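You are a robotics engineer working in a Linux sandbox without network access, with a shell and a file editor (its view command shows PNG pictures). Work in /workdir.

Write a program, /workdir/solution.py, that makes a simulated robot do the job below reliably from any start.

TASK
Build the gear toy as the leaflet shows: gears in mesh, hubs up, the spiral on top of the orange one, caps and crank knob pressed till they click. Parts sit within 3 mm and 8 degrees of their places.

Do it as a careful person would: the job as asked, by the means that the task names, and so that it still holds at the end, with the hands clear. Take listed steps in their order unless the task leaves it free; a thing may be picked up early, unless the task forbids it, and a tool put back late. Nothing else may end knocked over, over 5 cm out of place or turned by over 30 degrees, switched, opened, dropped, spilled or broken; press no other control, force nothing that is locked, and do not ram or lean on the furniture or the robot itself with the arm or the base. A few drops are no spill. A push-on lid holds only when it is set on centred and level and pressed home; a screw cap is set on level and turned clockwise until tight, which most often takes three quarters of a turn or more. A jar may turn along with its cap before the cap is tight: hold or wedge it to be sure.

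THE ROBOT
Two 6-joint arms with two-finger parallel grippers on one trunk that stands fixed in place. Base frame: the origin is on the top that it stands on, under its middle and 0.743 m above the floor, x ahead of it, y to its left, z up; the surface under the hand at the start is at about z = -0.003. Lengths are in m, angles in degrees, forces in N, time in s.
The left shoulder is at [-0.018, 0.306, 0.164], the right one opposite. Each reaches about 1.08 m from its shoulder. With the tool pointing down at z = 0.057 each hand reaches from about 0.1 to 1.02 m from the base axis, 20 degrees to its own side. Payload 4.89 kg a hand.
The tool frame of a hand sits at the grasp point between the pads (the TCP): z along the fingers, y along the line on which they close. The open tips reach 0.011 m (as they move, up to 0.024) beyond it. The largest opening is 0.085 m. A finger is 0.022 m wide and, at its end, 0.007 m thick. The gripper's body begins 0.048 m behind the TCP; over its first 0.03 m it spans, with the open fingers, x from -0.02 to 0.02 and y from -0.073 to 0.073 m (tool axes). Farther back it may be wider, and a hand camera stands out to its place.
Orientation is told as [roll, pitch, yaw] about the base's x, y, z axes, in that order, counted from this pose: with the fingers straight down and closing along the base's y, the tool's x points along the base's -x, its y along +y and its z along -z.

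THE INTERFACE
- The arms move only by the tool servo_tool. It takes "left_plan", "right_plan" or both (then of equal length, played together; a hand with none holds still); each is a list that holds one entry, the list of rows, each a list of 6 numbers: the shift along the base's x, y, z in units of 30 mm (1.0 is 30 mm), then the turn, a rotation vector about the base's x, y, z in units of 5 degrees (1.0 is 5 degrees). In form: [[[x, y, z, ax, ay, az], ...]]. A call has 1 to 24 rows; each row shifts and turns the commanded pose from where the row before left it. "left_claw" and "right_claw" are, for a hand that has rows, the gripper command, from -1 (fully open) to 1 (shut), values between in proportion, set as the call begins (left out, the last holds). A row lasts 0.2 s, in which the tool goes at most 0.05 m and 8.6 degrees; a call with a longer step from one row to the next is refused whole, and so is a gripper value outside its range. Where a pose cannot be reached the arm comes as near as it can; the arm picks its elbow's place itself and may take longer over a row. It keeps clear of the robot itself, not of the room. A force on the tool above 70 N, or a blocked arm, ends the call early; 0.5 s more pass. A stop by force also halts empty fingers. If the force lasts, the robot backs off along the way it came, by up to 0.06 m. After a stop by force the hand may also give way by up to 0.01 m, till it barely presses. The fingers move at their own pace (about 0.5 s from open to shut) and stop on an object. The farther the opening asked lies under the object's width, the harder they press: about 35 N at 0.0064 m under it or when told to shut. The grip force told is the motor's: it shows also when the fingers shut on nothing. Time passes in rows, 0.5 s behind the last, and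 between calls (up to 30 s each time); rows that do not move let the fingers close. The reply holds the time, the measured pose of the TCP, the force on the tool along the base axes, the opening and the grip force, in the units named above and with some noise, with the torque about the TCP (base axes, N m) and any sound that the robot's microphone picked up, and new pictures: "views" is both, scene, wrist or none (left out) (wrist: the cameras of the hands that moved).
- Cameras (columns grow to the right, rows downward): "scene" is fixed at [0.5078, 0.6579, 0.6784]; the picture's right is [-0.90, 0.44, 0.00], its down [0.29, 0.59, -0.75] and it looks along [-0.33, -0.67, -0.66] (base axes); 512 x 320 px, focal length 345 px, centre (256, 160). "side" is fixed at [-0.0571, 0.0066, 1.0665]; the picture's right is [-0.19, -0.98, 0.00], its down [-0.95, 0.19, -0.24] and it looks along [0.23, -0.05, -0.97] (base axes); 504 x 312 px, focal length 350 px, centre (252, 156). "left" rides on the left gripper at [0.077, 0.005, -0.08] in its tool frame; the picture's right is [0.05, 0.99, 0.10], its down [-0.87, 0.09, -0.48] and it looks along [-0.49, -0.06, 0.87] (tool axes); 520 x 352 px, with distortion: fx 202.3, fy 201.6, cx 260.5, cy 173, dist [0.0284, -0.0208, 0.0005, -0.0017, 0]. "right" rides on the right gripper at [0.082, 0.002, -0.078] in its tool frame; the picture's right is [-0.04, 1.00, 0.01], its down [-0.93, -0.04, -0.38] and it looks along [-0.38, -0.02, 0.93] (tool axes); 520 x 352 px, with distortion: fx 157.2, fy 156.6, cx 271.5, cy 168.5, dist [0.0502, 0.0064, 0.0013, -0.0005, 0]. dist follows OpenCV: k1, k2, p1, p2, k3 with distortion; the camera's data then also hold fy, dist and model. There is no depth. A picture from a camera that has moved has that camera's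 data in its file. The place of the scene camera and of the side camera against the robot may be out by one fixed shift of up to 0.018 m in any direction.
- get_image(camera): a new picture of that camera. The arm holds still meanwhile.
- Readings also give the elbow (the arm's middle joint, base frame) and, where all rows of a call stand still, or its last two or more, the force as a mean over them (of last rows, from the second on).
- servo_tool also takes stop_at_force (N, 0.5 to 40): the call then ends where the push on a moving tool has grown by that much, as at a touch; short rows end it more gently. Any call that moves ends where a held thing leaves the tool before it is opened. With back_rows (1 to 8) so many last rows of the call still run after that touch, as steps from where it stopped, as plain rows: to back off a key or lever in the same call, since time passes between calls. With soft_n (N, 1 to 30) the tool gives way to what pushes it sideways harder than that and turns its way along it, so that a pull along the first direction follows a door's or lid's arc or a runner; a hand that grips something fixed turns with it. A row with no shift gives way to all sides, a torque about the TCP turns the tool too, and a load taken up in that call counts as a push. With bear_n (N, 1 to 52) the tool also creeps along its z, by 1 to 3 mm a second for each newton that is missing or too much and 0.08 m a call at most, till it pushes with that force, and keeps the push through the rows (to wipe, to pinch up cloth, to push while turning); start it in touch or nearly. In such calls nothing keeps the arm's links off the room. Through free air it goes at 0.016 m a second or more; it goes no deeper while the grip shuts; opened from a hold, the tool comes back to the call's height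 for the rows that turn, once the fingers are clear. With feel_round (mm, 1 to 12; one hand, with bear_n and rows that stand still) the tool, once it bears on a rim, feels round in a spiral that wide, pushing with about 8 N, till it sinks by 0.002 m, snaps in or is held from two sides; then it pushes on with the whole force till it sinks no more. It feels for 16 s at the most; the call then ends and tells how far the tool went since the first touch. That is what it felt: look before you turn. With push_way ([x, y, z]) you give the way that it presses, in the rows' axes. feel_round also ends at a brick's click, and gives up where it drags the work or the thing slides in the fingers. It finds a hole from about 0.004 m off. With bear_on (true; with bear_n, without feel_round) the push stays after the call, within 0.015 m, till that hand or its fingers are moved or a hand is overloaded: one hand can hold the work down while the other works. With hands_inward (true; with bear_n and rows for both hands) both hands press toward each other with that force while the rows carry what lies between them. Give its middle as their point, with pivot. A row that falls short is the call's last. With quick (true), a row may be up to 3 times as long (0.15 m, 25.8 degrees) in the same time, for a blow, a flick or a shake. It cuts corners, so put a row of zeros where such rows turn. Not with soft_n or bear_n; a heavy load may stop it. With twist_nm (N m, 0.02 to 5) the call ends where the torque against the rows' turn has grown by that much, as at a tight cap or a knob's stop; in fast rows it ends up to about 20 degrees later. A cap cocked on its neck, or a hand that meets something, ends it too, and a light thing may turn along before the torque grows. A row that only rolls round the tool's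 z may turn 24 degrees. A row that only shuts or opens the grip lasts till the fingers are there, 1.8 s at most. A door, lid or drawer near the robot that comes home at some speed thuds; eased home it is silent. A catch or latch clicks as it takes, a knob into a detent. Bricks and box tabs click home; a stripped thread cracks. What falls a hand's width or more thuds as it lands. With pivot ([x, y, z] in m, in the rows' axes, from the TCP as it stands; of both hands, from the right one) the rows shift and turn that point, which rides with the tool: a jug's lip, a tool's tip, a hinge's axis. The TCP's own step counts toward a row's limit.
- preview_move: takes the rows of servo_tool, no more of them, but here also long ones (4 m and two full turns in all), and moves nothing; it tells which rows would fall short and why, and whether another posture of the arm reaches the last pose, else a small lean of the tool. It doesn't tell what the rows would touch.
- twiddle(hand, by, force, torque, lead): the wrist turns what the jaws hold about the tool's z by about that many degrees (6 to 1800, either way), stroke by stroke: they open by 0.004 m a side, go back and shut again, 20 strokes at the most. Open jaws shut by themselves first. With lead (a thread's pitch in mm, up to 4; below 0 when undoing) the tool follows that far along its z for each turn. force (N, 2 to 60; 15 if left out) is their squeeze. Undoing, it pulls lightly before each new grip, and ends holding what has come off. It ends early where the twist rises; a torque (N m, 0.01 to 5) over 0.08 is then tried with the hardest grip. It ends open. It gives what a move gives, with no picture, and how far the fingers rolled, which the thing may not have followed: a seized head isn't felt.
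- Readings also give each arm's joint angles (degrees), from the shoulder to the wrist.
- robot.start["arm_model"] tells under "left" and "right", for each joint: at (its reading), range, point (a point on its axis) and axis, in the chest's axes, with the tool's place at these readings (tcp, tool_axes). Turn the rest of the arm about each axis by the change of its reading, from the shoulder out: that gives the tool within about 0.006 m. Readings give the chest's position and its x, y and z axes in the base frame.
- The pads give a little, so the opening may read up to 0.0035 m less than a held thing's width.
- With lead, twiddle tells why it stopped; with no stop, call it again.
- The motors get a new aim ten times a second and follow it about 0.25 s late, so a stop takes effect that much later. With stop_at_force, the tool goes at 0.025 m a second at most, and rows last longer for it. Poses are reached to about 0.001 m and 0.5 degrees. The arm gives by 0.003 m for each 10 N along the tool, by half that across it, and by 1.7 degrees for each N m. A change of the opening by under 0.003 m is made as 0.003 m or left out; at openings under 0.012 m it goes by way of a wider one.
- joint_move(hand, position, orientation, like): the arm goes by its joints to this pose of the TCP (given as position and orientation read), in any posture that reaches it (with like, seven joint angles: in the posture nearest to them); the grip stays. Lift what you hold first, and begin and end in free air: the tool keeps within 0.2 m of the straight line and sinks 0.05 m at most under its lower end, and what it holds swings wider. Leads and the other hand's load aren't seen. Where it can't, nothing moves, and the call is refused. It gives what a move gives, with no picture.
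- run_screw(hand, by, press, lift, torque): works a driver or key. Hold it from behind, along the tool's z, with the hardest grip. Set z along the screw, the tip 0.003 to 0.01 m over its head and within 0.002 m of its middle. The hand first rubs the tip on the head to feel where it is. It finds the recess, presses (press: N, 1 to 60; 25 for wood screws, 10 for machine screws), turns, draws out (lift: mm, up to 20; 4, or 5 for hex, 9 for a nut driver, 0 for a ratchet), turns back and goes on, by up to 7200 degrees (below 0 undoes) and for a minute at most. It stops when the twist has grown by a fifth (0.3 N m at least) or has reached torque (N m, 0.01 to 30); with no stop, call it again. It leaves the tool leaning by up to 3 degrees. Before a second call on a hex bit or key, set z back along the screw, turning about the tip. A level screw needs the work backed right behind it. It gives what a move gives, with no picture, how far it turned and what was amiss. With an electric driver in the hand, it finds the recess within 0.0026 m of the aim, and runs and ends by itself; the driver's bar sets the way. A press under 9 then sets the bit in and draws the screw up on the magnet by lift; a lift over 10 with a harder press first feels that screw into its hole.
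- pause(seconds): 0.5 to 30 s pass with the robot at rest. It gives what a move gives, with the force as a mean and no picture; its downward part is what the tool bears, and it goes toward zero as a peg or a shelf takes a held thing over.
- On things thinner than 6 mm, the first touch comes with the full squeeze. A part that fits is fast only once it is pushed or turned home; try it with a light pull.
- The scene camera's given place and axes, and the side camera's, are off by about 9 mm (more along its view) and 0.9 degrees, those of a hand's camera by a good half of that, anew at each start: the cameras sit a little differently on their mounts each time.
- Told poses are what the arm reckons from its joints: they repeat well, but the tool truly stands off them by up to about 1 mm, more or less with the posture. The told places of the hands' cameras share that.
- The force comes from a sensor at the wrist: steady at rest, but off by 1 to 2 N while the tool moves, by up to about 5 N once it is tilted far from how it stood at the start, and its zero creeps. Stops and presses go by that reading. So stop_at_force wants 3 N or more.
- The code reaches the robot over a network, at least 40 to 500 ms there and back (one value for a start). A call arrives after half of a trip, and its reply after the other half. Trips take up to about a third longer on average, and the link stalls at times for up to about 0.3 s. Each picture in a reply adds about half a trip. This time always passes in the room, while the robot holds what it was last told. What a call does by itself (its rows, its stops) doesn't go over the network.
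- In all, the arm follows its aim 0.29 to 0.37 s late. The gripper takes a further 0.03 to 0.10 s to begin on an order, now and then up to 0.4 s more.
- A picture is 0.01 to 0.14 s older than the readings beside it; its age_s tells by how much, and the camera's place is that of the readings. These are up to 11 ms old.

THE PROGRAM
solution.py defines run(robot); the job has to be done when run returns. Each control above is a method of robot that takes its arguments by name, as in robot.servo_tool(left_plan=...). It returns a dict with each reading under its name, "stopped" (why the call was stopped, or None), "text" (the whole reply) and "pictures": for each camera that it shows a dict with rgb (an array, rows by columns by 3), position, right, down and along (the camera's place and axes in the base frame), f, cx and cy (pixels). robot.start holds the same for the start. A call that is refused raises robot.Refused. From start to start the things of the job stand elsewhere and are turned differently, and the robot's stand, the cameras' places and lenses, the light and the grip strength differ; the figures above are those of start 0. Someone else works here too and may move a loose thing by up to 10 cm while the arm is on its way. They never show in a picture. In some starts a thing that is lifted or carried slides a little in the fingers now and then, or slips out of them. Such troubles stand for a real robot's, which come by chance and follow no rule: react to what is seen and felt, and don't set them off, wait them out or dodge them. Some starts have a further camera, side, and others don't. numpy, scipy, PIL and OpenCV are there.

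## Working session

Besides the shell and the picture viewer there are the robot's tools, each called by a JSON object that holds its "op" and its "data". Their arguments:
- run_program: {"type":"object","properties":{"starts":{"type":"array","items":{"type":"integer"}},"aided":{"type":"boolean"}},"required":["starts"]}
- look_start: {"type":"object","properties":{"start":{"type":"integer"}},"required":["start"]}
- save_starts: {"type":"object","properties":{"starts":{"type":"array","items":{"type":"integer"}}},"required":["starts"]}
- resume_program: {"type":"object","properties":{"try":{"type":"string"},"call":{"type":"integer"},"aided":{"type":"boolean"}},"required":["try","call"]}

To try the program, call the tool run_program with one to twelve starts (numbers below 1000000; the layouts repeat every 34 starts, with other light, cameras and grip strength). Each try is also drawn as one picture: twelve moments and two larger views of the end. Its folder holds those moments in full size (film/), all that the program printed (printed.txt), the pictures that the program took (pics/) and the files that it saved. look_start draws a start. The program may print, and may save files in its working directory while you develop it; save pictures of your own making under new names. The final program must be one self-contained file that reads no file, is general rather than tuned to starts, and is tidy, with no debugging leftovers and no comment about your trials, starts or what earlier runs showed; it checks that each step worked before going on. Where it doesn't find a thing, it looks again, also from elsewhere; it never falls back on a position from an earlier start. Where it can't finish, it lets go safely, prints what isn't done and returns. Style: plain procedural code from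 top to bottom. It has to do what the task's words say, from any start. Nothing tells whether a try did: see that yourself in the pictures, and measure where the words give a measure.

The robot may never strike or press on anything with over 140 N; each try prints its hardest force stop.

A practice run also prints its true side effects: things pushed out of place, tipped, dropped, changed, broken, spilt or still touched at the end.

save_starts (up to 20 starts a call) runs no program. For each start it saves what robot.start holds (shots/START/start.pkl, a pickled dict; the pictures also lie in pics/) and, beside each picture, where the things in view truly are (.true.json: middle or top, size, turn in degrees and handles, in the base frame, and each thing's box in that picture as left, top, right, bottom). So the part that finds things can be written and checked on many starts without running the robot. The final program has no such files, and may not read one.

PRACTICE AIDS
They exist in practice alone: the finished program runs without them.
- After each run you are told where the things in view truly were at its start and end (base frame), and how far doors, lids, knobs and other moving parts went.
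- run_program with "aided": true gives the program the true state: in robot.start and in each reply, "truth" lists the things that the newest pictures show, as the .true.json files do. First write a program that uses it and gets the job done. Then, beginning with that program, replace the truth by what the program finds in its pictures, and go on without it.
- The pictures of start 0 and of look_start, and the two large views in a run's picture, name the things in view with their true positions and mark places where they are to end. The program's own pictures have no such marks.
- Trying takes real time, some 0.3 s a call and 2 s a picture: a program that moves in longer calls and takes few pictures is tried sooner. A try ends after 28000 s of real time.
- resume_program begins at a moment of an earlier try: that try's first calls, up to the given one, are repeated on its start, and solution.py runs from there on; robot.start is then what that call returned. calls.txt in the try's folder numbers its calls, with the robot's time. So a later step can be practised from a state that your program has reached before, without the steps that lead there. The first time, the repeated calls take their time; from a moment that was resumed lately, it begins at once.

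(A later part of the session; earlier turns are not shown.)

```bash
cd /workdir; cat src/d_see.py src/e_plan.py
```

```text
# ---------------------------------------------------------------- cameras

def view_from(job, hand):
    """The hand camera's picture in the last reply, with all that is needed to measure in it."""
    picture = job.reply["pictures"][hand]
    told = shifted(*picture["position"])
    axes = np.array([picture["right"], picture["down"], picture["along"]]).T
    told[:3, :3] = Rotation.from_matrix(axes).as_matrix()
    view = SimpleNamespace(
        hand=hand, told=told, tool=job.pose[hand], rgb=picture["rgb"].astype(np.float32),
        focal=np.array([picture["f"], picture.get("fy", picture["f"])]),
        centre=np.array([picture["cx"], picture["cy"]]) - 0.5,
        dist=np.array(picture.get("dist", np.zeros(5)), float))
    fingers = [carried(view.tool, hull) for hull in finger_hulls(job.width[hand])]
    view.open = (~silhouette(job, view, fingers) & ~robot_mask(job, view)).astype(np.float32)
    balance_colours(job, view)
    return view


def look(job, hand):
    rest(job, hand, views="wrist")
    return view_from(job, hand)


def camera_of(job, view):
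    return view.told @ job.mount[view.hand]


def pixels_of(view, local):
    """Pixels of points in the camera's frame; far outside the picture for what it cannot see."""
    flat = local[..., :2] / np.maximum(local[..., 2:], 1e-4)
    x, y = np.moveaxis(flat / np.maximum(length(flat)[..., None] / 2.4, 1), -1, 0)
    k1, k2, p1, p2, k3 = view.dist
    squares = np.linspace(0, 5.8, 59)
    rising = 1 + 3 * k1 * squares + 5 * k2 * squares ** 2 + 7 * k3 * squares ** 3 > 0.1
    r2 = np.minimum(x * x + y * y, squares[np.cumprod(rising) > 0][-1])
    bent = flat * (1 + k1 * r2 + k2 * r2 ** 2 + k3 * r2 ** 3)[..., None]
    bent += np.stack([2 * p1 * x * y + p2 * (r2 + 2 * x * x),
                      2 * p2 * x * y + p1 * (r2 + 2 * y * y)], -1)
    return np.clip(bent * view.focal + view.centre, -9000, 9000)


def project(job, view, points):
    camera = camera_of(job, view)
    return pixels_of(view, (points - camera[:3, 3]) @ camera[:3, :3])


def sample(image, pixels):
    """Bilinear values of an image at these pixels; zero outside."""
    flat = pixels.reshape(-1, 2).astype(np.float32)
    padded = np.resize(flat, (len(flat) // 1000 + 1, 1000, 2))
    values = cv2.remap(image.astype(np.float32, copy=False), padded, None, cv2.INTER_LINEAR)
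    channels = image.shape[2:]
    return values.reshape((-1,) + channels)[:len(flat)].reshape(pixels.shape[:-1] + channels)


def silhouette(job, view, hulls):
    """Mask of the pixels that these convex bodies cover."""
    mask = np.zeros(view.rgb.shape[:2], np.uint8)
    camera = camera_of(job, view)
    for hull in hulls:
        hull = hull[(hull - camera[:3, 3]) @ camera[:3, 2] > 0.005]
        if len(hull):
            corners = np.round(project(job, view, hull)).astype(np.int32)
            cv2.fillConvexPoly(mask, cv2.convexHull(corners), 1)
    return mask > 0


def finger_hulls(opening):
    """Convex bodies in the tool frame that hold the fingers, with a little to spare."""
    tip, half = tip_reach(opening), opening / 2
    sections = [(0.013, half - 0.001, half + 0.009, tip + 0.001),
                (0.014, half - 0.001, half + 0.016, tip - 0.036),
                (0.021, half - 0.002, half + 0.03, tip - 0.042),
                (0.022, 0, 0.055 + 0.4 * half, -0.06)]
    levels = [np.array([[x, y, z] for x in (-wide, wide) for y in (inner, outer)])
              for wide, inner, outer, z in sections]
    return [np.r_[a, b] * [1, side, 1] for a, b in zip(levels, levels[1:]) for side in (1, -1)]


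def robot_mask(job, view):
    """Mask of the pixels in which a hand camera sees the arms or the mast."""
    height, width = view.rgb.shape[:2]
    grid = np.stack(np.meshgrid(np.arange(3.5, width, 8), np.arange(3.5, height, 8)), -1)
    rays = np.dstack([(grid - view.centre) / view.focal, np.ones(grid.shape[:2])])
    for _ in range(6):
        rays[..., :2] += 0.4 * (grid - pixels_of(view, rays)) / view.focal
    camera = camera_of(job, view)
    far = carried(camera, 1.5 * rays / length(rays)[..., None])
    capsules = [MAST[:2] + (0.03,), (0.045 * UP, 0.09 * UP, 0.048),
                (np.array([-0.1, 0, 0.11]), np.array([0.055, 0, 0.11]), 0.03)]
    for hand, pose in job.pose.items():
        _, starts, ends = arm_shape(hand, joints_for(hand, pose))
        capsules += list(zip(starts, ends, LINK_RADII + 0.004))[:5 if hand == view.hand else 8]
    capsules.append((*carried(job.pose[OTHER[view.hand]], np.outer([-0.15, -0.02], UP)), 0.08))
    hidden = np.any([segment_distance(camera[:3, 3], far, a, b) < r for a, b, r in capsules], 0)
    return cv2.resize(hidden.astype(np.float32), (width, height)) > 0.5


def balance_colours(job, view):
    """Scale a picture so that the table is grey with brightness 1; close-ups reuse the last scale."""
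    x, y = combinations(np.arange(0, 0.5, 0.01), np.arange(-0.5, 0.5, 0.01))
    pixels = project(job, view, np.c_[x, y, np.full(len(x), job.table)])
    colours = sample(view.rgb, pixels)[sample(view.open, pixels) > 0.99] + 1
    if view.told[2, 3] > 0.27 and len(colours) > 300:
        colours = colours[colours.sum(1) >= np.percentile(colours.sum(1), 30)]
        level = colours.mean(1, keepdims=True)
        job.greys[view.hand].append(np.median(colours / level, 0) * np.median(level))
    view.rgb /= np.median(job.greys[view.hand] or [view.rgb.mean((0, 1))], 0).astype(np.float32)


def tint_of(rgb):
    """Red against green and green against blue, whatever the brightness."""
    return -np.diff(rgb, axis=-1) / (rgb.max(-1, keepdims=True) + 0.04)


def colour_match(kind, rgb):
    """1 for a colour that is just this kind's, falling to 0 for a foreign one."""
    hue, saturation, value = cv2.cvtColor(np.float32([[rgb]]), cv2.COLOR_RGB2HSV)[0, 0]
    own = COLOURS[kind]
    misfit = [wrapped(hue - own[0]) / (18 if kind in ("blue", "green") else 7),
              (saturation - own[1]) / 0.11, np.log((value + 0.01) / own[2]) / 0.35]
    return 1 / (1 + (np.sum(np.square(misfit)) / 12) ** 2)


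def blend(job, views, points):
    """Mean colour of these points over the views, and how well they were seen."""
    total, weights = 0, 1e-9
    for view in views:
        pixels = project(job, view, points)
        offset = view.told[:3, 3] - points
        seen = sample(view.open, pixels) > 0.99
        if job.leaflet is not None:
            seen &= ~behind_leaflet(job, view.told[:3, 3], points)
        weight = (seen * offset[..., 2] ** 2 / length(offset) ** 5)[..., None]
        total, weights = total + weight * sample(view.rgb, pixels), weights + weight
    return total / weights, weights[..., 0]


def behind_leaflet(job, eye, points):
    frame = inverse(sheet_pose(job.leaflet.pose))
    eye, points = carried(frame, eye[None])[0], carried(frame, points)
    share = np.clip(eye[2] / np.maximum(eye[2] - points[..., 2], 1e-6), 0, 1)
    across = np.minimum(np.abs(eye[0] + share * (points[..., 0] - eye[0])), np.abs(points[..., 0]))
    return (points[..., 2] < 0) & (across < job.leaflet.width / 2 + 0.005)


# ---------------------------------------------------------------- finding things

def best_guess(job, score, middle, spread):
    """The values within a range that score best, by a random search that narrows down."""
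    guesses = middle + np.multiply(spread, job.random.uniform(-1, 1, (800, len(middle))))
    for scatter in np.geomspace(0.25, 0.015, 10):
        best = guesses[np.argsort(-score(guesses))[:6]]
        noise = job.random.normal(0, scatter, (120, len(middle)))
        guesses = np.r_[best, np.repeat(best, 20, 0) + noise * spread]
    scores = score(guesses)
    return guesses[scores.argmax()], scores.max()


def find_leaflet(job, views):
    """Locate the leaflet's stand by matching its coloured pictures."""
    printed = np.array([[PRINT_TINTS[c] for c in row] for row in SHEET_PRINT], float)
    printed = ndimage.gaussian_filter(printed, (0.5, 1, 0))[:, ::2].reshape(-1, 2)
    up, across = combinations(0.58 - 0.04 * np.arange(15), -0.4875 + 0.05 * np.arange(20))
    blurred = [changed(view, rgb=cv2.GaussianBlur(tint_of(view.rgb), (0, 0), 3)) for view in views]

    def score(guesses):
        x, y, yaw, width = guesses.T
        points = carried(sheet_pose(shifted(x, y, job.table) @ turned(z=yaw)),
                         width[:, None, None] * np.c_[across, up, 0 * up])
        tints = blend(job, blurred, points)[0]
        a, b = tints - tints.mean(1, keepdims=True), printed - printed.mean(0)
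        return (a * b).sum((1, 2)) / np.sqrt((a * a).sum((1, 2)) * (b * b).sum() + 1e-9)

    job.leaflet = None
    for _ in range(3):
        (x, y, yaw, width), match = best_guess(job, score, [0.48, 0, -90, 0.42], [0.12, 0.2, 18, 0.04])
        if match > 0.7:
            job.leaflet = SimpleNamespace(pose=shifted(x, y, job.table) @ turned(z=yaw), width=width)
            return match
    raise Setback("the leaflet's stand was not found")


def find_wall(job, views):
    """Locate the table's right edge, behind which the wall stands."""
    along, across = np.arange(-0.12, 0.22, 0.005), np.array([-0.003, 0.003])

    def score(guesses):
        line = np.stack(np.broadcast_arrays(along[:, None], across, 0), -1).reshape(-1, 3)
        points = carried(shifted(0.32, guesses[:, 0], job.table) @ turned(z=guesses[:, 1]), line)
        total = 0
        for view in views:
            pixels = project(job, view, points).reshape(len(guesses), -1, 2, 2)
            step = np.diff(np.log(sample(view.rgb, pixels) + 0.05), axis=2)[:, :, 0]
            seen = sample(view.open, pixels).min(2) > 0.99
            total = total + (seen * np.minimum(length(step), 0.25)).mean(1)
        return total

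    (y, yaw), strength = best_guess(job, score, [-0.66, 0], [0.16, 10])
    job.wall = shifted(0.32, y) @ turned(z=yaw)
    return strength


def gear_outline(kind):
    """Corners of a gear's teeth; one tooth points along x."""
    half = TOOTH + [TEETH[kind] * MODULE / 2, 0]
    half[0, 0] = np.sqrt(half[0, 0] ** 2 - half[0, 1] ** 2)
    tooth = np.c_[np.r_[half * [1, -1], half[::-1]], np.full(8, PLATE_TOP)]
    return carried(turned(z=np.arange(TEETH[kind]) * 360 / TEETH[kind]), tooth).reshape(-1, 3)


def rounded_rectangle(size, radius, z):
    corners = ring(radius, z, count=48)[1::2]
    return corners + np.sign(corners) * [size[0] / 2 - radius, size[1] / 2 - radius, 0]


def footprint(kind):
    """A thing's outline as it lies on the table, and the turns in which it is looked for."""
    if kind in TEETH:
        return gear_outline(kind), np.arange(4) * 90 / TEETH[kind]
    if kind == "knob":
        return rounded_rectangle([KNOB_TOP + 0.003, 2 * KNOB_RADIUS], 0.005, 0), np.arange(0, 180, 10)
    if kind == "block":
        return rounded_rectangle(BLOCK, 0.001, 0), np.arange(0, 90, 10)
    if kind == "board":
        return rounded_rectangle(BOARD, 0.0143, 0), np.arange(0, 180, 2)
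    return ring(outer_radius(kind), 0), [0]


def table_map(job, views, low, high, cell, height):
    """The table from above, cut at a height over it: its colours and where it was seen."""
    x, y = np.meshgrid(np.arange(low[0], high[0], cell), np.arange(low[1], high[1], cell))
    points = np.dstack([x, y, np.full(x.shape, job.table + height)])
    rgb, weight = blend(job, views, points)
    ahead, across, _ = np.moveaxis(carried(inverse(job.wall), points), -1, 0)
    seen = (weight > 0.3) & (across > 0) & (across < TABLE_WIDTH) & (ahead < table_depth(job))
    for plate in BASE_PLATES:
        seen &= solid_distance(points * [1, 1, 0], plate) > 0
    return SimpleNamespace(points=points, cell=cell, rgb=rgb, seen=seen)


def sightings(job, chart, kind):
    """Places on a map where a thing of this kind may lie, each with a score up to 1."""
    own = tint_of(cv2.cvtColor(np.float32([[COLOURS[kind]]]), cv2.COLOR_HSV2RGB)[0, 0])
    alike = np.clip((tint_of(chart.rgb) @ own / (own @ own) - 0.25) / 0.35, 0, 1)
    alike *= chart.seen * np.clip(5 - 2 * chart.rgb.max(-1) / COLOURS[kind][2], 0, 1)
    outline, yaws = footprint(kind)
    reach = int((length(outline[:, :2]).max() + 0.008) / chart.cell)
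    overlaps, shapes = [], []
    for yaw in yaws:
        shape = np.zeros((4 * (2 * reach + 1),) * 2, np.float32)
        corners = carried(turned(z=yaw), outline)[:, :2] * job.scale / chart.cell
        cv2.fillPoly(shape, [np.round(4 * (corners + reach) + 1.5).astype(np.int32)], 1)
        shape = cv2.resize(shape, None, fx=0.25, fy=0.25, interpolation=cv2.INTER_AREA)
        rim = np.float32(ndimage.distance_transform_edt(shape < 0.5) * chart.cell < 0.007) - shape
        inside, visible, around = (
            cv2.filter2D(np.float32(image), -1, kernel / kernel.sum(), borderType=cv2.BORDER_CONSTANT)
            for image, kernel in ((alike, shape), (chart.seen, shape), (alike, rim)))
        overlaps.append((inside - 0.8 * around) / np.maximum(visible, 0.75))
        shapes.append(np.argwhere(shape > 0.9) - reach)
    turn, overlap = np.argmax(overlaps, 0), np.max(overlaps, 0)
    found = []
    for peak in zip(*np.nonzero((overlap == ndimage.maximum_filter(overlap, reach)) & (overlap > 0.3))):
        cells = tuple(np.clip(shapes[turn[peak]] + peak, 0, np.array(turn.shape) - 1).T)
        colour = np.median(chart.rgb[cells][alike[cells] >= 0.9 * alike[cells].max()], 0)
        pose = shifted(*chart.points[peak][:2], job.table) @ turned(z=yaws[turn[peak]])
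        found.append(SimpleNamespace(kind=kind, pose=pose, score=overlap[peak] * colour_match(kind, colour)))
    return sorted(found, key=lambda sighting: -sighting.score)


# ---------------------------------------------------------------- measuring by edges

WARM, DARK = np.array([1.5, 0, -1.5]), np.full(3, -0.5)


def contour(points, tint=None, solid=False, behind=()):
    """A visible line of a thing: a closed curve, or the silhouette of a convex solid."""
    return SimpleNamespace(points=points, tint=tint, solid=solid, behind=behind)


def lathed(profile, x=0.0, y=0.0):
    return np.concatenate([ring(radius, z, x, y) for radius, z in profile])


def spiral_arm():
    share = np.r_[np.linspace(0.1, 1, 40), np.linspace(1, 0.1, 40)]
    radius = SPIRAL_START + SPIRAL_GROWTH * share + SPIRAL_WIDTH * np.repeat([0.5, -0.5], 40)
    angle = np.radians(SPIRAL_SWEEP * share)
    return np.c_[radius * np.cos(angle), radius * np.sin(angle), np.full(80, DISC_TOP)]


def contours_of(kind, bare_axles=()):
    """The lines by which a thing is measured, at scale 1."""
    if kind in TEETH:
        hub = [lathed([(HUB_RADII[kind], PLATE_TOP), (HUB_RADII[kind], HUB_TOP)])]
        lines = [contour(gear_outline(kind), behind=hub), contour(ring(HUB_RADII[kind], HUB_TOP)),
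                 contour(ring(BORE_RADIUS, HUB_TOP), DARK)]
        if kind == "red":
            lines.append(contour(ring(CRANK_HOLE_RADIUS, PLATE_TOP, CRANK_ARM), DARK, behind=hub))
        return lines
    if kind == "disc":
        return [contour(lathed([(DISC_RADIUS, 0), (DISC_RADIUS, DISC_TOP)]), WARM, True),
                contour(spiral_arm(), DARK), contour(spiral_arm() * [-1, -1, 1], DARK)]
    if kind == "cap":
        return [contour(lathed([(CAP_RADIUS, 0), (CAP_RADIUS, CAP_TOP - 0.003),
                                (CAP_RADIUS - 0.001, CAP_TOP - 0.001), (CAP_RADIUS - 0.003, CAP_TOP)]),
                        WARM + DARK / 4, True)]
    if kind == "knob":
        body = lathed([(KNOB_RADIUS, 0), (KNOB_RADIUS, KNOB_TOP - 0.003),
                       (KNOB_RADIUS - 0.001, KNOB_TOP - 0.001), (KNOB_RADIUS - 0.003, KNOB_TOP)])
        peg = lathed([(PEG_RADIUS, 0), (PEG_RADIUS, 0.0006 - PEG_LENGTH), (PEG_RADIUS - 0.0006, -PEG_LENGTH)])
        return [contour(body, WARM, True, [peg]), contour(peg, WARM, True, [body])]
    if kind == "block":
        return [contour(np.r_[rounded_rectangle(BLOCK, 0.001, 0), rounded_rectangle(BLOCK, 0.001, BLOCK[2])],
                        WARM, True)]
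    axles = [lathed([(AXLE_RADIUS, 0), (AXLE_RADIUS, AXLE_HEIGHTS[k] - 0.001),
                     (AXLE_RADIUS - 0.001, AXLE_HEIGHTS[k])], *AXLES[k]) for k in bare_axles]
    return ([contour(rounded_rectangle(BOARD, 0.0143, -0.0014), WARM, behind=axles)]
            + [contour(axle, DARK, True) for axle in axles])


def any_edges(kind):
    """A part's contours as seen against things of any colour."""
    return [contour(line.points, None if line.solid else line.tint, line.solid, line.behind)
            for line in contours_of(kind)]


def trace(view, to_camera, line):
    """Evenly spaced points along a contour as a camera sees it, and their outward normals."""
    pixels = pixels_of(view, carried(to_camera, line.points)).astype(np.float32)
    first = cv2.convexHull(pixels, returnPoints=False)[:, 0] if line.solid else np.arange(len(pixels))
    if cv2.contourArea(pixels[first], True) < 0:
        first = first[::-1]
    second = np.roll(first, -1)
    sides = pixels[second] - pixels[first]
    spans = np.clip(length(sides), 1e-6, 600)
    stations = np.arange(0.01, spans.sum(), max(1.5, spans.sum() / 400))
    k = np.minimum(np.searchsorted(spans.cumsum(), stations), len(spans) - 1)
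    share = ((spans.cumsum()[k] - stations) / spans[k])[:, None]
    points = line.points[first[k]] * share + line.points[second[k]] * (1 - share)
    return points, sides[k, ::-1] * [1, -1] / np.maximum(length(sides[k]), 1e-6)[:, None]


def edge_offsets(view, pixels, normals, reach, tint):
    """How far along each normal the picture's edge lies, and how strong it is (0 for none)."""
    along = np.arange(-reach - 2, reach + 2.01, 0.25)
    profiles = sample(view.rgb, pixels[:, None] + along[:, None] * normals[:, None])
    slope = 4 * ndimage.gaussian_filter1d(profiles, 2.8, axis=1, order=1)[:, 7:-7]
    slope = length(slope) if tint is None else -slope @ tint
    before, at, after = slope[:, :-2], slope[:, 1:-1], slope[:, 2:]
    peaks = np.where((at >= before) & (at >= after) & (at > 0.015), at, 0)
    best = np.arange(len(peaks)), (peaks / (1 + (along[8:-8] / reach) ** 2)).argmax(1)
    nudge = 0.125 * (before - after)[best] / np.minimum((before - 2 * at + after)[best], -1e-9)
    return along[8:-8][best[1]] + np.clip(nudge, -0.125, 0.125), peaks[best]


def moved_by(values):
    return shifted(*values[:3]) @ turned(*values[3:6])


def fit(job, views, lines, pose, spreads, reaches=(5, 3, 2, 1.5), covers=(), pivot=None):
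    """Adjust a pose till its contours lie on the pictures' edges.

    The spreads say how far each value may change: shift and turn in the pivot's frame (a level
    one, unless given), then optionally the scale and the six values of each hand camera's mount.
    """
    pivot = shifted(*pose[:3, 3]) if pivot is None else pivot
    spreads = np.r_[spreads, np.zeros(19 - len(spreads))]
    free, values = np.flatnonzero(spreads), np.zeros(19)
    clear = [view.open * ~silhouette(job, view, covers) for view in views]

    def mounts(v):
        return {hand: job.mount[hand] @ moved_by(v[k:k + 6]) for hand, k in zip(MIRROR, (7, 13))}

    def adjusted(v):
        return pivot @ moved_by(v) @ inverse(pivot) @ pose

    def to_cameras(v):
        thing, mount = adjusted(v) @ np.diag([job.scale + v[6]] * 3 + [1]), mounts(v)
        return [inverse(view.told @ mount[view.hand]) @ thing for view in views]

    def errors(v, marks):
        return np.concatenate([dot(pixels_of(view, carried(frame, m[:, :3])) - m[:, 3:5], m[:, 5:7])
                               for view, frame, m in zip(views, to_cameras(v), marks)])

    for reach in reaches:
        marks = [edge_marks(view, frame, lines, mask, reach)
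                 for view, frame, mask in zip(views, to_cameras(values), clear)]
        strength, seen, index = np.concatenate(marks)[:, 7:].T
        for _ in range(3):
            error = errors(values, marks)
            slopes = np.array([errors(values + 1e-3 * spreads * (np.arange(19) == k), marks) - error
                               for k in free]) * 1e3
            weight = np.minimum(strength / 0.07, 1) / (1 + (error / max(0.35, reach / 3)) ** 2)
            step = np.linalg.solve((slopes * weight) @ slopes.T + np.eye(len(free)),
                                   (slopes * weight) @ error + values[free] / spreads[free])
            values[free] -= step * spreads[free]
    hit = np.minimum(strength / 0.035, 1) * np.exp(-(errors(values, marks) / 1.0) ** 2)
    return SimpleNamespace(
        pose=adjusted(values), scale=job.scale + values[6], mounts=mounts(values),
        quality=hit.sum() / max(seen.sum(), 0.25 * len(seen)),
        by_line=[hit[index == k].sum() / max(seen[index == k].sum(), 1) for k in range(len(lines))])


def edge_marks(view, to_camera, lines, clear, reach):
    """Rows of model point, edge pixel, normal, edge strength, whether in sight, and line number."""
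    rows = []
    for k, line in enumerate(lines):
        points, normals = trace(view, to_camera, line)
        pixels = pixels_of(view, carried(to_camera, points))
        offset, strength = edge_offsets(view, pixels, normals, reach, line.tint)
        edge = pixels + offset[:, None] * normals
        seen = sample(clear, np.array([pixels, edge - 2 * normals, edge + 2 * normals])).min(0) > 0.99
        for body in line.behind:
            hull = cv2.convexHull(pixels_of(view, carried(to_camera, body)).astype(np.float32))
            seen &= np.array([cv2.pointPolygonTest(hull, p, True) < -1 for p in pixels.tolist()])
        rows.append(np.c_[points, edge, normals, strength * seen, seen, np.full(len(seen), k)])
    return np.concatenate(rows)


# ---------------------------------------------------------------- choosing a grip

def grip_width(job, kind):
    return 2 * tiers(job, kind)[-1][0]


def grip_poses(job, part):
    """Tool poses that grip a part where it is, with the fingertips just above what it stands on."""
    radius, bottom, top = tiers(job, part.kind)[-1]
    if tilt_of(part.pose) < 45:
        foot = part.pose @ shifted(z=bottom) @ turned(z=-heading(part.pose[:, 0]))
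        yaw, lean = combinations(ALL_ROUND, [0, 10, -10, 20, -20, 30, -30, 40, -40, 50])
        inset = PAD_HALF * (1 - np.abs(lean) / 55)
    else:
        foot = part.pose @ shifted(radius, 0, 0.7 * top) @ turned(y=-90)
        yaw, lean = combinations([0, 180], np.arange(-50, 71, 5))
        inset = PAD_HALF * np.maximum(1 - np.abs(lean) / 20, 0)
    return (foot @ shifted(z=TIP_GAP + inset * np.sin(np.radians(np.abs(lean)))) @ tool_down(yaw, lean)
            @ shifted(np.sign(lean) * (PAD_HALF - inset), 0, -tip_reach(2 * radius)))


def approach_cost(job, hand, poses, opening, solids, hover=HOVER, slack=0.0):
    """How awkward it is to come straight down to each pose; infinite where it cannot be done."""
    room = np.full(len(poses), 1.0)
    for height, floor in ((0, -0.02), (hover / 2, -0.02), (hover, 0.02)):
        alive = room > 0
        room[alive] = np.minimum(room[alive], slack + clearance(
            job, hand, shifted(z=height) @ poses[alive], opening, solids, floor=floor))
    joints = joints_for(hand, poses)
    lean = 180 - tilt_of(poses)
    cost = (lean / np.where(poses[:, 2, 0] < 0, 20, 30) + 0.006 / (np.maximum(room, 0) + 0.002)
            + np.abs(joints[:, 5]) / 600 + length(poses[:, :3, 3] - SHOULDER * MIRROR[hand]))
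    return np.where(room > 0, cost, np.inf)


def plan_for_hand(job, hand, part, goals, opening, limit):
    """The cheapest grip under a limit by which one hand takes a part to one of these poses."""
    picks, tried, best = grip_poses(job, part), set(), None
    costs = approach_cost(job, hand, picks, opening, obstacles(job, part))
    costs += job.random.random(len(costs)) * 0.4 * part.setbacks
    for k in np.argsort(costs):
        in_part = inverse(part.pose) @ picks[k]
        slant = tuple(in_part[2].round(3))
        if costs[k] + 0.6 + (180 - tilt_of(goals[0] @ in_part)) / 30 >= limit or slant in tried:
            continue
        if len(goals) >= len(ALL_ROUND):
            tried.add(slant)
        total = costs[k] + approach_cost(job, hand, goals @ in_part, grip_width(job, part.kind) + RELEASE,
                                         obstacles(job, part), PLACE_HOVER).min()
        if total < limit:
            limit, best = total, SimpleNamespace(cost=total, hand=hand, pick=picks[k], opening=opening)
    return best


def plan_transfer(job, part, goals, parkings=PARKINGS):
    """The handiest way to grip a part so that it can be set down in one of these poses, if any."""
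    for parking in parkings:
        best, limit = None, np.inf
        for spare, penalty in ((0.011, 0), (RELEASE, 1)):
            for hand in MIRROR:
                scene = changed(job, pose={OTHER[hand]: arm_shape(OTHER[hand], parking)[0]})
                plan = plan_for_hand(scene, hand, part, goals, grip_width(job, part.kind) + spare, limit - penalty)
                if plan is not None:
                    best, limit = changed(plan, parking=parking, goals=goals), plan.cost + penalty
        if best is not None:
            return best
    return None


def free_spots(job, part):
    """Frames on the table where there is room to lay a part down, the best one first."""
    x, y = combinations(np.arange(0.15, 0.46, 0.025), np.arange(-0.45, 0.46, 0.025))
    points = np.c_[x, y, np.full(len(x), job.table + 0.005)]
    solids = obstacles(job, part) + [(np.eye(4), plate) for plate in BASE_PLATES]
    room = np.min([solid_distance(carried(inverse(place), points), solid) for place, solid in solids], 0)
    room -= length(footprint(part.kind)[0]).max()
    merit = np.minimum(room, 0.06) - 0.15 * np.hypot(x - 0.32, 0.5 * (np.abs(y) - 0.2))
    spots = []
    for k in np.argsort(-merit):
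        if room[k] > 0.012 and all(length(points[k] - spot[:3, 3]) > 0.07 for spot in spots):
            spots.append(shifted(*points[k]))
    return spots[:8]


def plan_detour(job, part):
    """A way to lay a part elsewhere on the table, so that it can be taken to its seat from there."""
    for spot in free_spots(job, part):
        best, limit = None, np.inf
        for pose in spot @ turned(z=ALL_ROUND[::3]) @ resting(job, part.kind):
            onward = plan_transfer(job, changed(part, pose=pose), seats(job, part), PARKINGS[:1])
            if onward is not None and onward.cost < limit:
                plan = plan_transfer(job, part, pose[None])
                if plan is not None:
                    best, limit = plan, onward.cost
        if best is not None:
            return best
    raise Setback("the %s cannot be gripped where it lies" % part.name)


def seats(job, part):
    """All poses in which a part is in its place on the toy; a gear's teeth face its neighbour's gaps."""
    if part.kind == "knob":
        return named(job, "red").pose @ shifted(CRANK_ARM * job.scale, 0, PLATE_TOP * job.scale) @ turned(z=ALL_ROUND)
    axle = job.board @ shifted(*AXLES[part.axle] * job.scale)
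    if part.kind == "cap":
        height = HUB_TOP + CAP_LIFT + DISC_TOP * (GEARS[part.axle] == "orange")
        return axle @ shifted(z=height * job.scale) @ turned(z=ALL_ROUND)
    if part.kind == "disc":
        return axle @ shifted(z=HUB_TOP * job.scale) @ turned(z=[0, 180])
    if part.axle == 0:
        return axle[None]
    neighbour = named(job, GEARS[part.axle - 1])
    line = heading(AXLES[part.axle] - AXLES[part.axle - 1])
    teeth_past = (line - heading((inverse(job.board) @ neighbour.pose)[:, 0])) / 360 * TEETH[neighbour.kind]
    return axle @ turned(z=line + 180 + (teeth_past + 0.5 + np.arange(TEETH[part.kind])) * 360 / TEETH[part.kind])


def named(job, name):
    return next(part for part in job.parts if part.name == name)


def parts_list():
    """The parts in the leaflet's order, each with the axle that it belongs to."""
    rows = [(kind, kind, k) for k, kind in enumerate(GEARS)] + [("disc", "disc", GEARS.index("orange"))]
    rows += [("cap of " + kind, "cap", k) for k, kind in enumerate(GEARS)] + [("knob", "knob", None)]
    return [SimpleNamespace(name=name, kind=kind, axle=axle, pose=None, placed=False, done=False, setbacks=0)
            for name, kind, axle in rows]
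```

```bash
cd /workdir; cat src/f_survey.py
```

```text
# ---------------------------------------------------------------- looking round

# Right-hand poses (x, y, z, yaw, lean) that see the table together with their mirror images.
LOOKOUTS = np.array([[0.4, -0.36, 0.3, 90, 15], [0.35, -0.35, 0.22, 90, 30], [0.3, -0.1, 0.3, 90, 15],
                     [0.35, -0.05, 0.3, 90, 30], [0.33, -0.12, 0.28, 0, 0]])
MOUNT_SPREADS = [0.004, 0.004, 0.004, 0.5, 0.5, 0.5]
ON_TABLE = [0.004, 0.004, 0.0003, 0, 0, 10]


def look_round(job, scatter):
    """Pictures of the table from high up; with scatter, from somewhat other places."""
    views = []
    for hand in MIRROR:
        park(job, OTHER[hand])
        side = MIRROR[hand][1]
        for x, y, z, yaw, lean in LOOKOUTS + job.random.normal(0, scatter, LOOKOUTS.shape) * [1, 1, 0, 600, 0]:
            pose = shifted(x, y * side, z) @ tool_down(yaw * side, lean)
            if clearance(job, hand, pose[None], 0.02, obstacles(job))[0] > 0:
                travel(job, hand, pose, 0.02)
                views.append(look(job, hand))
    return views


def look_at(job, hand, target, yaw, lean, distance=0.21):
    """Picture of a point, taken as nearly from this direction as there is room for."""
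    yaws, leans, extra = combinations(np.arange(-180, 180, 10), np.arange(-30, 41, 10), [0, 0.04, 0.08])
    poses = (shifted(*target) @ tool_down(yaws, leans) @ turned(y=-10) @ shifted(z=-distance - extra)
             @ turned(y=10) @ shifted(-0.08, 0, 0.078))
    misfit = np.abs(wrapped(yaws - yaw)) + 2 * np.abs(leans - lean) + 600 * extra
    misfit[clearance(job, hand, poses, 0.03, obstacles(job), floor=TRAVEL_FLOOR) < 0.008] = np.inf
    if not np.isfinite(misfit.min()):
        raise Setback("there is no room to look from")
    travel(job, hand, poses[misfit.argmin()], 0.02)
    return look(job, hand)


def hulls_of(job, kind, pose):
    return [carried(pose, lathed([(radius + 0.001, bottom), (radius + 0.001, top + 0.001)]))
            for radius, bottom, top in tiers(job, kind)]


def on_toy(job):
    return [part for part in job.parts if part.placed]


def toy_contours(job):
    """The board's outline, its bare axles and the teeth of the gears on it, in the board's frame."""
    lines = contours_of("board", [k for k, kind in enumerate(GEARS) if not named(job, kind).placed])
    for gear in on_toy(job)[:len(GEARS)]:
        local = shifted(*AXLES[gear.axle]) @ turned(z=heading((inverse(job.board) @ gear.pose)[:, 0]))
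        lines.append(contour(carried(local, gear_outline(gear.kind))))
        lines[0].behind.append(carried(local, lathed([(outer_radius(gear.kind), z) for z in (0, PLATE_TOP)])))
    return lines


def toy_covers(job, view):
    """What hides the toy's contours: all that stands over its gears' teeth, and a held part."""
    covers = [hull for part in on_toy(job) for hull in hulls_of(job, part.kind, part.pose)[-1:]]
    if job.held is not None:
        covers += hulls_of(job, job.held.part.kind, view.tool @ job.held.pose)
    return covers


def move_toy(job, board):
    for part in on_toy(job):
        part.pose = board @ inverse(job.board) @ part.pose
    job.board = board


def measure_toy(job, views, reaches=(5, 3, 2)):
    """Measure where the board stands now, and how far its gears have turned."""
    for pixels in (reaches, (2, 1.5)):
        covers = toy_covers(job, views[0])
        result = fit(job, views, toy_contours(job), job.board, [0.002, 0.002, 0.0002, 0, 0, 0.5], pixels, covers)
        if result.quality < 0.4:
            raise Setback("the toy is not where it was")
        move_toy(job, result.pose)
        for gear in on_toy(job)[:len(GEARS)]:
            result = fit(job, views, contours_of(gear.kind)[::3], gear.pose, [0, 0, 0, 0, 0, 2], pixels, covers)
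            if result.quality > 0.4:
                gear.pose = result.pose


def sight_board(job, views):
    """The board's rough pose, or the one that is turned from it by a half turn."""
    thickness = BOARD[2] * job.scale
    found = sightings(job, table_map(job, views, (-0.05, -0.5), (0.65, 0.5), 0.003, thickness), "board")
    if not found:
        raise Setback("the board was not found")
    return shifted(z=thickness) @ found[0].pose


def find_board(job, views):
    """Locate the bare board; the pattern of its axles tells its two ends apart."""
    spreads = [0.01, 0.01, 0.01, 0, 0, 3, 0.03] + 2 * MOUNT_SPREADS
    rough = fit(job, views, contours_of("board"), sight_board(job, views), spreads, (10, 6, 3))
    trial = changed(job, mount=rough.mounts, scale=rough.scale)
    ways = [fit(trial, views, toy_contours(job), rough.pose @ turned(z=turn), spreads, (3, 2, 1.5))
            for turn in (0, 180)]
    accept_calibration(job, max(ways, key=lambda way: way.quality))


def find_toy(job, views):
    """Locate the board anew, with what is on it, in case it was moved or its gears were turned."""
    try:
        measure_toy(job, views)
    except Setback:
        pose = sight_board(job, views)
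        move_toy(job, pose if dot(pose[:3, 0], job.board[:3, 0]) > 0 else pose @ turned(z=180))
        move_toy(job, fit(job, views, contours_of("board"), job.board, [0.01, 0.01, 0, 0, 0, 3], (10, 6, 3)).pose)
        measure_toy(job, views)


def accept_calibration(job, result):
    if result.quality < 0.7:
        raise Setback("the board could not be measured")
    job.mount, job.scale, job.board = result.mounts, result.scale, result.pose
    job.table = job.board[2, 3] - BOARD[2] * job.scale


def calibrate(job):
    """Measure the board from all round with both hands, and with it how their cameras sit."""
    views = []
    for hand in ("right", "left"):
        park(job, OTHER[hand])
        for yaw, lean, along in ((-60, 0, 0.04), (-10, 30, -0.04), (30, -20, 0.04), (80, 30, 0.0),
                                 (125, -10, -0.04), (170, 10, 0.04)):
            target = carried(job.board, np.array([[along, 0, 0]]))[0]
            views.append(look_at(job, hand, target, yaw * MIRROR[hand][1], lean))
    spreads = [0.005, 0.005, 0.005, 0, 0, 1, 0.02] + 2 * MOUNT_SPREADS
    accept_calibration(job, fit(job, views, toy_contours(job), job.board, spreads))
    job.calibrated = True
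    return views


def settle(job, views, sighting):
    """Measure a thing that was sighted, trying each way round that it may lie."""
    kind, lines = sighting.kind, contours_of(sighting.kind)
    yaws = np.arange(3) * 120 / TEETH[kind] if kind in TEETH else {"disc": [0, 60, 120], "knob": [0, 180]}.get(kind, [0])
    best = max((fit(job, views, lines[:3], start, ON_TABLE)
                for start in sighting.pose @ turned(z=yaws) @ resting(job, kind)), key=lambda result: result.quality)
    if kind == "red":
        turns = best.pose @ turned(z=np.arange(20) * 18)
        spots = np.array([ring(r, PLATE_TOP, CRANK_ARM, count=12) for r in (0.002, 0.006)]) * job.scale
        light, weight = blend(job, views, carried(turns[:, None], spots))
        inner, outer = np.log(np.median(light.sum(-1), -1) + 0.01).T
        hole = np.argmax((outer - inner) * (weight.min((1, 2)) > 0.3))
        best = fit(job, views, lines, turns[hole], ON_TABLE, (2, 1.5))
    return best


def find_parts(job, views):
    """Locate all parts that are not yet on the toy, and the block that stands among them."""
    chart = table_map(job, views, (-0.08, -0.74), (0.74, 0.74), 0.002, 0.01)
    on_board = solid_distance(carried(inverse(job.board), chart.points), box([*BOARD[:2] * job.scale, 1]))
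    chart.seen &= on_board > 0.003
    wanted = [part for part in job.parts if not part.placed]
    block = SimpleNamespace(kind="block")
    found = []
    for kind in {part.kind for part in wanted + [block]}:
        for sighting in sightings(job, chart, kind)[:8 if kind == "cap" else 3]:
            if sighting.score > 0.2:
                nearest = sorted(views, key=lambda view: -blend(job, [view], sighting.pose[:3, 3])[1])
                result = settle(job, nearest[:5], sighting)
                found.append((sighting.score * result.quality, kind, result.pose))
    taken = []
    for part in wanted + [block]:
        part.pose = None
    for score, kind, pose in sorted(found, key=lambda entry: -entry[0]):
        middle = carried(pose, UP[None] * 0.013)[0, :2]
        radius = length(footprint(kind)[0][:, :2]).min() * job.scale * (0.7 if kind in ("block", "knob") else 1)
        open_parts = [part for part in wanted + [block] if part.kind == kind and part.pose is None]
        if score > 0.15 and open_parts and all(length(middle - m) > 0.8 * (radius + r) for m, r in taken):
            open_parts[0].pose, open_parts[0].score = pose, score
            taken.append((middle, radius))
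    job.block = block.pose
    return found


def survey(job):
    """Look round and find everything; each further time from somewhat other places."""
    job.surveys += 1
    views = look_round(job, min(0.012 * (job.surveys - 1), 0.04))
    if job.calibrated:
        find_toy(job, views)
    else:
        find_leaflet(job, views)
        find_wall(job, [view for view in views if view.hand == "right"])
        find_board(job, views)
        views += calibrate(job)
    find_parts(job, views)
```

```bash
cd /workdir; cat src/g_work.py; cat dev/logtail.py
```

```text
# ---------------------------------------------------------------- picking

def find_near(job, view, part):
    """Find a loose part in a close picture, round where it was last seen."""
    middle = (part.pose @ inverse(resting(job, part.kind)))[:2, 3]
    margin = length(footprint(part.kind)[0]).max() + 0.02
    chart = table_map(job, [view], middle - margin, middle + margin, 0.001, 0.009)
    found = [s for s in sightings(job, chart, part.kind) if s.score > 0.15 and length(s.pose[:2, 3] - middle) < 0.01]
    results = [settle(job, [view], sighting) for sighting in found[:2]]
    if results:
        part.pose = max(results, key=lambda result: result.quality).pose


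def measure_again(job, view, part):
    result = fit(job, [view], contours_of(part.kind), part.pose, ON_TABLE)
    if result.quality < 0.4:
        raise Setback("the %s is not where it was" % part.name)
    part.pose = result.pose


def most_like(poses, pose):
    """The one of these poses that is turned least from a given one."""
    return poses[length(difference(poses, pose)[:, 3:]).argmin()]


def measure_in_hand(job, view):
    """Measure how the held part sits in the fingers: as it was gripped, or slid from there."""
    lines, pose = any_edges(job.held.part.kind), view.tool @ job.held.pose
    steady = fit(job, [view], lines, pose, [0.001, 0.001, 0, 0, 0, 2], (3, 2, 1.5))
    slid = fit(job, [view], lines, pose, [0.004, 0.0005, 0.004, 0, 8, 4], (12, 8, 5, 3, 2, 1.5),
               pivot=view.tool @ shifted(z=0.015))
    result = slid if slid.quality > steady.quality + 0.12 else steady
    if result.quality < 0.4:
        raise Setback("the %s has shifted in the fingers" % job.held.part.name)
    job.held.pose = inverse(view.tool) @ result.pose


def pick(job, part, plan):
    hand = plan.hand
    park(job, OTHER[hand], plan.parking)
    travel(job, hand, shifted(z=HOVER) @ plan.pick, plan.opening)
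    view = look(job, hand)
    find_near(job, view, part)
    measure_again(job, view, part)
    slide(job, hand, shifted(z=0.025) @ most_like(grip_poses(job, part), plan.pick))
    measure_again(job, look(job, hand), part)
    trim(job, hand, shifted(z=0.025) @ most_like(grip_poses(job, part), plan.pick))
    if lower(job, hand, 0.025, pace=0.004):
        raise Setback("the fingers met something on the way to the " + part.name)
    rest(job, hand, 3, opening=0)
    if abs(job.width[hand] - grip_width(job, part.kind)) > 0.004:
        raise Setback("the fingers missed the " + part.name)
    in_hand = inverse(job.pose[hand]) @ part.pose
    in_hand[1, 3] = 0
    job.held = SimpleNamespace(hand=hand, part=part, width=job.width[hand], pose=in_hand)
    part.pose = None
    rise(job, hand, HOVER, 0.015)
    measure_in_hand(job, look(job, hand))


# ---------------------------------------------------------------- placing

def carry_over(job, goals):
    """Carry the held part over the handiest of these poses; give the tool pose that sets it there."""
    held = job.held
    tools = goals @ inverse(held.pose)
    for slack in (0, 0.003):
        costs = approach_cost(job, held.hand, tools, held.width + RELEASE, obstacles(job), PLACE_HOVER, slack)
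        if np.isfinite(costs.min()):
            travel(job, held.hand, shifted(z=PLACE_HOVER) @ tools[costs.argmin()])
            return tools[costs.argmin()]
    raise Setback("there is no room to set the %s down" % held.part.name)


def push_of(job, hand):
    return job.reply[hand + "_ft_force"][2]


def let_go(job):
    hand, width, job.held = job.held.hand, job.held.width, None
    rest(job, hand, 3, opening=min(width + RELEASE, MAX_OPENING))
    rise(job, hand, PLACE_HOVER, 0.012)


def lay_down(job, goals):
    """Lay the held part on the table."""
    hand, part = job.held.hand, job.held.part
    carry_over(job, goals)
    lower(job, hand, PLACE_HOVER + 0.006, 4, 0.003)
    part.pose = most_like(goals, job.pose[hand] @ job.held.pose)
    let_go(job)


def aim_at_seat(job, tool):
    """Look at the toy and the held part; give the tool pose that brings the two together."""
    view = look(job, job.held.hand)
    measure_in_hand(job, view)
    measure_toy(job, [view])
    return most_like(seats(job, job.held.part) @ inverse(job.held.pose), tool)


def feel_home(job, tool):
    """Lower the held part onto its seat, feeling for the way where it catches."""
    hand, part = job.held.hand, job.held.part
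    for force in (5, 8, 10, 10):
        lower(job, hand, job.pose[hand][2, 3] - tool[2, 3] + 0.003, force)
        if force > 5 and job.pose[hand][2, 3] - tool[2, 3] > SEATED and not job.clicked:
            rest(job, hand, 4, bear_n=force + 2, feel_round=4, push_way=[0, 0, -1])
        if job.pose[hand][2, 3] - tool[2, 3] < SEATED or job.clicked:
            return
    raise Setback("the %s does not go onto its seat" % part.name)


def place(job):
    """Set the held part on the toy, push it home if it is one that clicks, and let go."""
    hand, part = job.held.hand, job.held.part
    tool = aim_at_seat(job, carry_over(job, seats(job, part)))
    if part.kind == "knob":
        entry = PEG_LENGTH * job.scale + 0.005
    else:
        entry = job.board[2, 3] + AXLE_HEIGHTS[part.axle] * job.scale - seats(job, part)[0, 2, 3] + 0.005
    slide(job, hand, shifted(z=entry) @ tool, 0.005, stop_at_force=6)
    tool = aim_at_seat(job, tool)
    trim(job, hand, shifted(z=entry) @ tool)
    idle, job.clicked = push_of(job, hand), False
    feel_home(job, tool)
    for force in (15, 25):
        if part.kind in CLICKING and not job.clicked:
            rest(job, hand, 6, bear_n=force, push_way=[0, 0, -1])
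    rise(job, hand, GIVE_PER_NEWTON * max(push_of(job, hand) - idle - 2, 0), 0.002)
    part.pose = most_like(seats(job, part), job.pose[hand] @ job.held.pose)
    let_go(job)
    if part.kind not in CLICKING:
        check_seated(job, look(job, hand), part)
    part.placed, part.done = True, job.clicked or part.kind not in CLICKING


def check_seated(job, view, part):
    """See that a gear or the disc lies flat on its seat, and note how it is turned."""
    result = fit(job, [view], any_edges(part.kind), part.pose, [0.001, 0.001, 0.003, 0, 0, 4])
    error = difference(part.pose, result.pose)
    if result.quality < 0.45 or length(error[:3]) > 0.004:
        raise Setback("the %s does not sit in its place" % part.name)
    part.pose = part.pose @ turned(z=error[5])


def press(job, part):
    """Press a cap or the knob with shut fingertips till it clicks or stands home under a firm push."""
    top = carried(part.pose, tiers(job, part.kind)[-1][2] * UP[None])[0]
    tools = shifted(*top) @ tool_down(ALL_ROUND, 0) @ shifted(z=-tip_reach(0))
    for hand in sorted(MIRROR, key=lambda side: length(job.pose[side][:3, 3] - top)):
        park(job, OTHER[hand])
        costs = approach_cost(job, hand, tools, 0, obstacles(job, part), PLACE_HOVER, 0.003)
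        if np.isfinite(costs.min()):
            break
    else:
        raise Setback("there is no room to press the " + part.name)
    tool = tools[costs.argmin()]
    travel(job, hand, shifted(z=0.03) @ tool, 0)
    measure_toy(job, [look(job, hand)])
    trim(job, hand, shifted(z=0.03) @ tool)
    job.clicked = False
    if lower(job, hand, 0.034, 4):
        for force in (15, 30, 50):
            if not job.clicked:
                rest(job, hand, 6, bear_n=force)
    gap = job.pose[hand][2, 3] - tool[2, 3]
    rise(job, hand, PLACE_HOVER)
    part.placed = part.done = job.clicked or abs(gap) < 0.0015
    if not part.done:
        raise Setback("the %s did not click home" % part.name)


# ---------------------------------------------------------------- the job

def install(job, part):
    """Take a part one stage on: to a handier spot if need be, onto the toy, or home."""
    if part.placed:
        press(job, part)
        return
    twins = [other for other in job.parts if other.kind == part.kind and not other.placed and other.pose is not None]
    if not twins:
        raise Setback("the %s was not found" % part.name)
    for twin in twins:
        part.pose, twin.pose = twin.pose, part.pose
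        plan = plan_transfer(job, part, seats(job, part))
        if plan is not None:
            pick(job, part, plan)
            place(job)
            return
    plan = plan_detour(job, part)
    pick(job, part, plan)
    lay_down(job, plan.goals)


def free_hands(job):
    """Lift the hands clear, and lay what one of them holds on a free spot of the table."""
    for hand in MIRROR:
        short = job.table + 0.13 - job.pose[hand][2, 3]
        if short > 0 and job.held is None:
            rest(job, hand, opening=min(job.width[hand] + RELEASE, MAX_OPENING))
        if short > 0:
            rise(job, hand, short, 0.01)
    if job.held is not None:
        part = job.held.part
        spots = free_spots(job, part)
        lay_down(job, spots[job.random.integers(min(part.setbacks, len(spots)))]
                 @ turned(z=ALL_ROUND) @ resting(job, part.kind))


def build(job):
    """Install the parts in their order; after a setback, look at everything anew."""
    current = False
    for part in job.parts:
        while not part.done:
            try:
                if not current:
                    free_hands(job)
                    survey(job)
                current = True
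                install(job, part)
            except (Setback, job.robot.Refused) as setback:
                print("Setback:", setback)
                current = False
                part.setbacks += 1
                if part.setbacks > MAX_SETBACKS:
                    return


def run(robot):
    job = SimpleNamespace(
        robot=robot, random=np.random.default_rng(0), reply=None, pose={}, width={}, clicked=False, held=None,
        mount={hand: np.eye(4) for hand in MIRROR}, greys={hand: [] for hand in MIRROR}, surveys=0,
        calibrated=False, table=-0.003, scale=0.97, wall=shifted(y=UNSEEN_WALL_Y), leaflet=None, board=None,
        block=None, parts=parts_list())
    note(job, robot.start)
    for hand in MIRROR:
        slide(job, hand, shifted(-0.03, 0, max(0.03, 0.37 - job.pose[hand][2, 3])) @ job.pose[hand], 0.04)
    build(job)
    try:
        free_hands(job)
        for hand in MIRROR:
            park(job, hand)
    except (Setback, robot.Refused) as setback:
        print("Setback:", setback)
    missing = [part.name for part in job.parts if not part.done]
    print("Not done: " + ", ".join(missing) if missing else "The gear toy is built.")


# ======== development logging (not part of the final program)
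import pickle as _pk, time as _tm, traceback as _tb, builtins as _bi
_L = SimpleNamespace(views=[], fits=[], calls=0, job=None, last_truth=[], ev=[], out=open("trace.txt", "w"), t0=0)
def print(*a):
    _bi.print(*a, file=_L.out, flush=True)
    if str(a[0]).startswith(("Setback", "Not done", "Traceback", "!")):
        _L.ev.append("%.0f %s" % (_L.job.reply["time_s"], " ".join(map(str, a)).replace("Setback: ", "").replace("the ", "")[-500:]))
np.set_printoptions(precision=2, suppress=True, linewidth=220)
_MM = np.array([1e3, 1e3, 1e3, 1, 1, 1])
def _state(job):
    return _pk.dumps({k: v for k, v in vars(job).items() if k not in ("robot", "reply", "views")})
_note = note
def note(job, reply):
    _L.job = job
    if reply.get("truth"): _L.last_truth = reply["truth"]
    return _note(job, reply)
_servo = servo
def servo(job, hand, steps, opening=None, **options):
    held = job.held
    if held is None: _L.t0 = job.reply["time_s"]
    try:
        return _servo(job, hand, steps, opening, **options)
    finally:
        known = ("time_s", "left_", "right_", "chest", "left j", "right j")
        extra = [l for l in job.reply["text"].split("\n") if l and not l.startswith(known)]
        if extra or (set(options) - {"views"}) or opening == 0:
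            print("    . %.0fs" % job.reply["time_s"], hand[0], options or "", job.pose[hand][:3, 3] * 1e3, "F", job.reply[hand + "_ft_force"], "w", job.width[hand], " / ".join(extra).replace("the force on the tool changed by as much as was asked; the commanded pose now lies on the row's line, as far along as the tool got", "touch")[:330])
        if held is not None and job.held is None:
            print("! slip %.0fs after grip in" % (job.reply["time_s"] - _L.t0), [f.name for f in _tb.extract_stack()[-4:-1]], (job.pose[hand][:3, 3] * 1e3).round())
_view_from = view_from
def view_from(job, hand):
    v = _view_from(job, hand)
    v.id = len(_L.views)
    raw = job.reply["pictures"][hand]["rgb"]
    d = dict(vars(v)); d["rgb"] = cv2.imencode(".png", raw)[1]; d["open"] = np.packbits(v.open > 0.5); d["gain"] = v.rgb.mean((0, 1)) / raw.mean((0, 1)); d["truth"] = job.reply.get("truth"); d["state"] = _state(job); d["t"] = job.reply["time_s"]
    d["who"] = [f.name for f in _tb.extract_stack()[-6:-1]]
    _L.views.append(d)
    return v
_fit = fit
def fit(job, views, lines, pose, spreads, *a, **k):
    r = _fit(job, views, lines, pose, spreads, *a, **k)
    who = [f.name for f in _tb.extract_stack()]
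    if "find_parts" not in who:
        name = [w for w in who if not w.startswith("<")][-2]
        if name == "measure_toy" and not spreads[0]: return r
        _L.fits.append(dict(who=name, views=[v.id for v in views], lines=lines, pose=pose, spreads=spreads, a=a, k=k, result=r, state=_state(job)))
        if name not in ("settle",):
            print("    fit#%d" % (len(_L.fits) - 1), name, "v%d" % views[-1].id, difference(pose, r.pose) * _MM, "q%.2f" % r.quality, np.array(r.by_line))
    return r
def _wrap(name, after=None):
    f = globals()[name]
    def g(job, *a, **k):
        t = _tm.process_time()
        r = f(job, *a, **k)
        if after and "plan_detour" not in [f.name for f in _tb.extract_stack()]: print("  %s %.0fs (cpu %.1f)" % (name, _L.job.reply["time_s"], _tm.process_time() - t), after(job, r, *a))
        return r
    globals()[name] = g
_yl = lambda T: (int(round(heading(T[:, 1]) - 90)), int(round(np.degrees(np.arcsin(T[2, 0])))))
_pp = lambda P: None if P is None else np.r_[P[:3, 3] * 1e3, heading(P[:, 0] if tilt_of(P) < 45 else P[:, 2]), tilt_of(P)].round(1).tolist()
def _vs_truth(job, kind, P):
    T = [t for t in _L.last_truth if kind in t["name"]]
    if not T: return ""
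    tr = tiers(job, kind); c = carried(P, UP[None] * (tr[0][1] + tr[-1][2]) / 2)[0]
    t = min(T, key=lambda t: length(t["centre"] - c)); e = (c - t["centre"]) * 1e3
    if length(e) > 2.2 or abs(tilt_of(P) - t["tilt"]) > 2.5: print("! off", kind, e.round(), round(tilt_of(P)), t["tilt"])
    return "err %s tilt %.0f true %.0f" % (e.round(1), tilt_of(P), t["tilt"])
_pl = lambda job, r, part, *a: (part.name, r and (r.hand, _yl(r.pick), round(float(r.cost), 1), r.parking[0].item(), _pp(r.goals[0])))
_wrap("plan_transfer", _pl)
_wrap("plan_detour", lambda *a: (_L.ev.append("detour"), _pl(*a)))
_wrap("carry_over", lambda job, r, *a: _yl(r))
_wrap("press", lambda job, r, part: _L.ev.append("press " + part.name))
_wrap("measure_in_hand", lambda job, r, view: _vs_truth(job, job.held.part.kind, view.tool @ job.held.pose))
_wrap("feel_home", lambda job, r, tool: difference(tool, job.pose[job.held.hand]) * _MM)
_wrap("find_parts", lambda job, r, *a: [(p.name[-6:], p.pose is not None and (round(float(p.score), 2), _pp(p.pose)[:2])) for p in job.parts if not p.placed] + [_pp(job.block)])
_wrap("calibrate", lambda job, r: (_pp(job.board), round(job.scale, 4), [difference(np.eye(4), m) * _MM for m in job.mount.values()], _pp(job.wall), _pp(job.leaflet.pose)))
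_run = run
def run(robot):
    try:
        _run(robot)
    except Exception:
        print("Traceback", _tb.format_exc()[-900:])
    _pk.dump((_L.views, _L.fits), open("log.pkl", "wb"))
    _bi.print("; ".join(_L.ev)[:1200], "END %.0fs cpu %.0f views %d" % (_L.job.reply["time_s"], _tm.process_time(), len(_L.views)))
```

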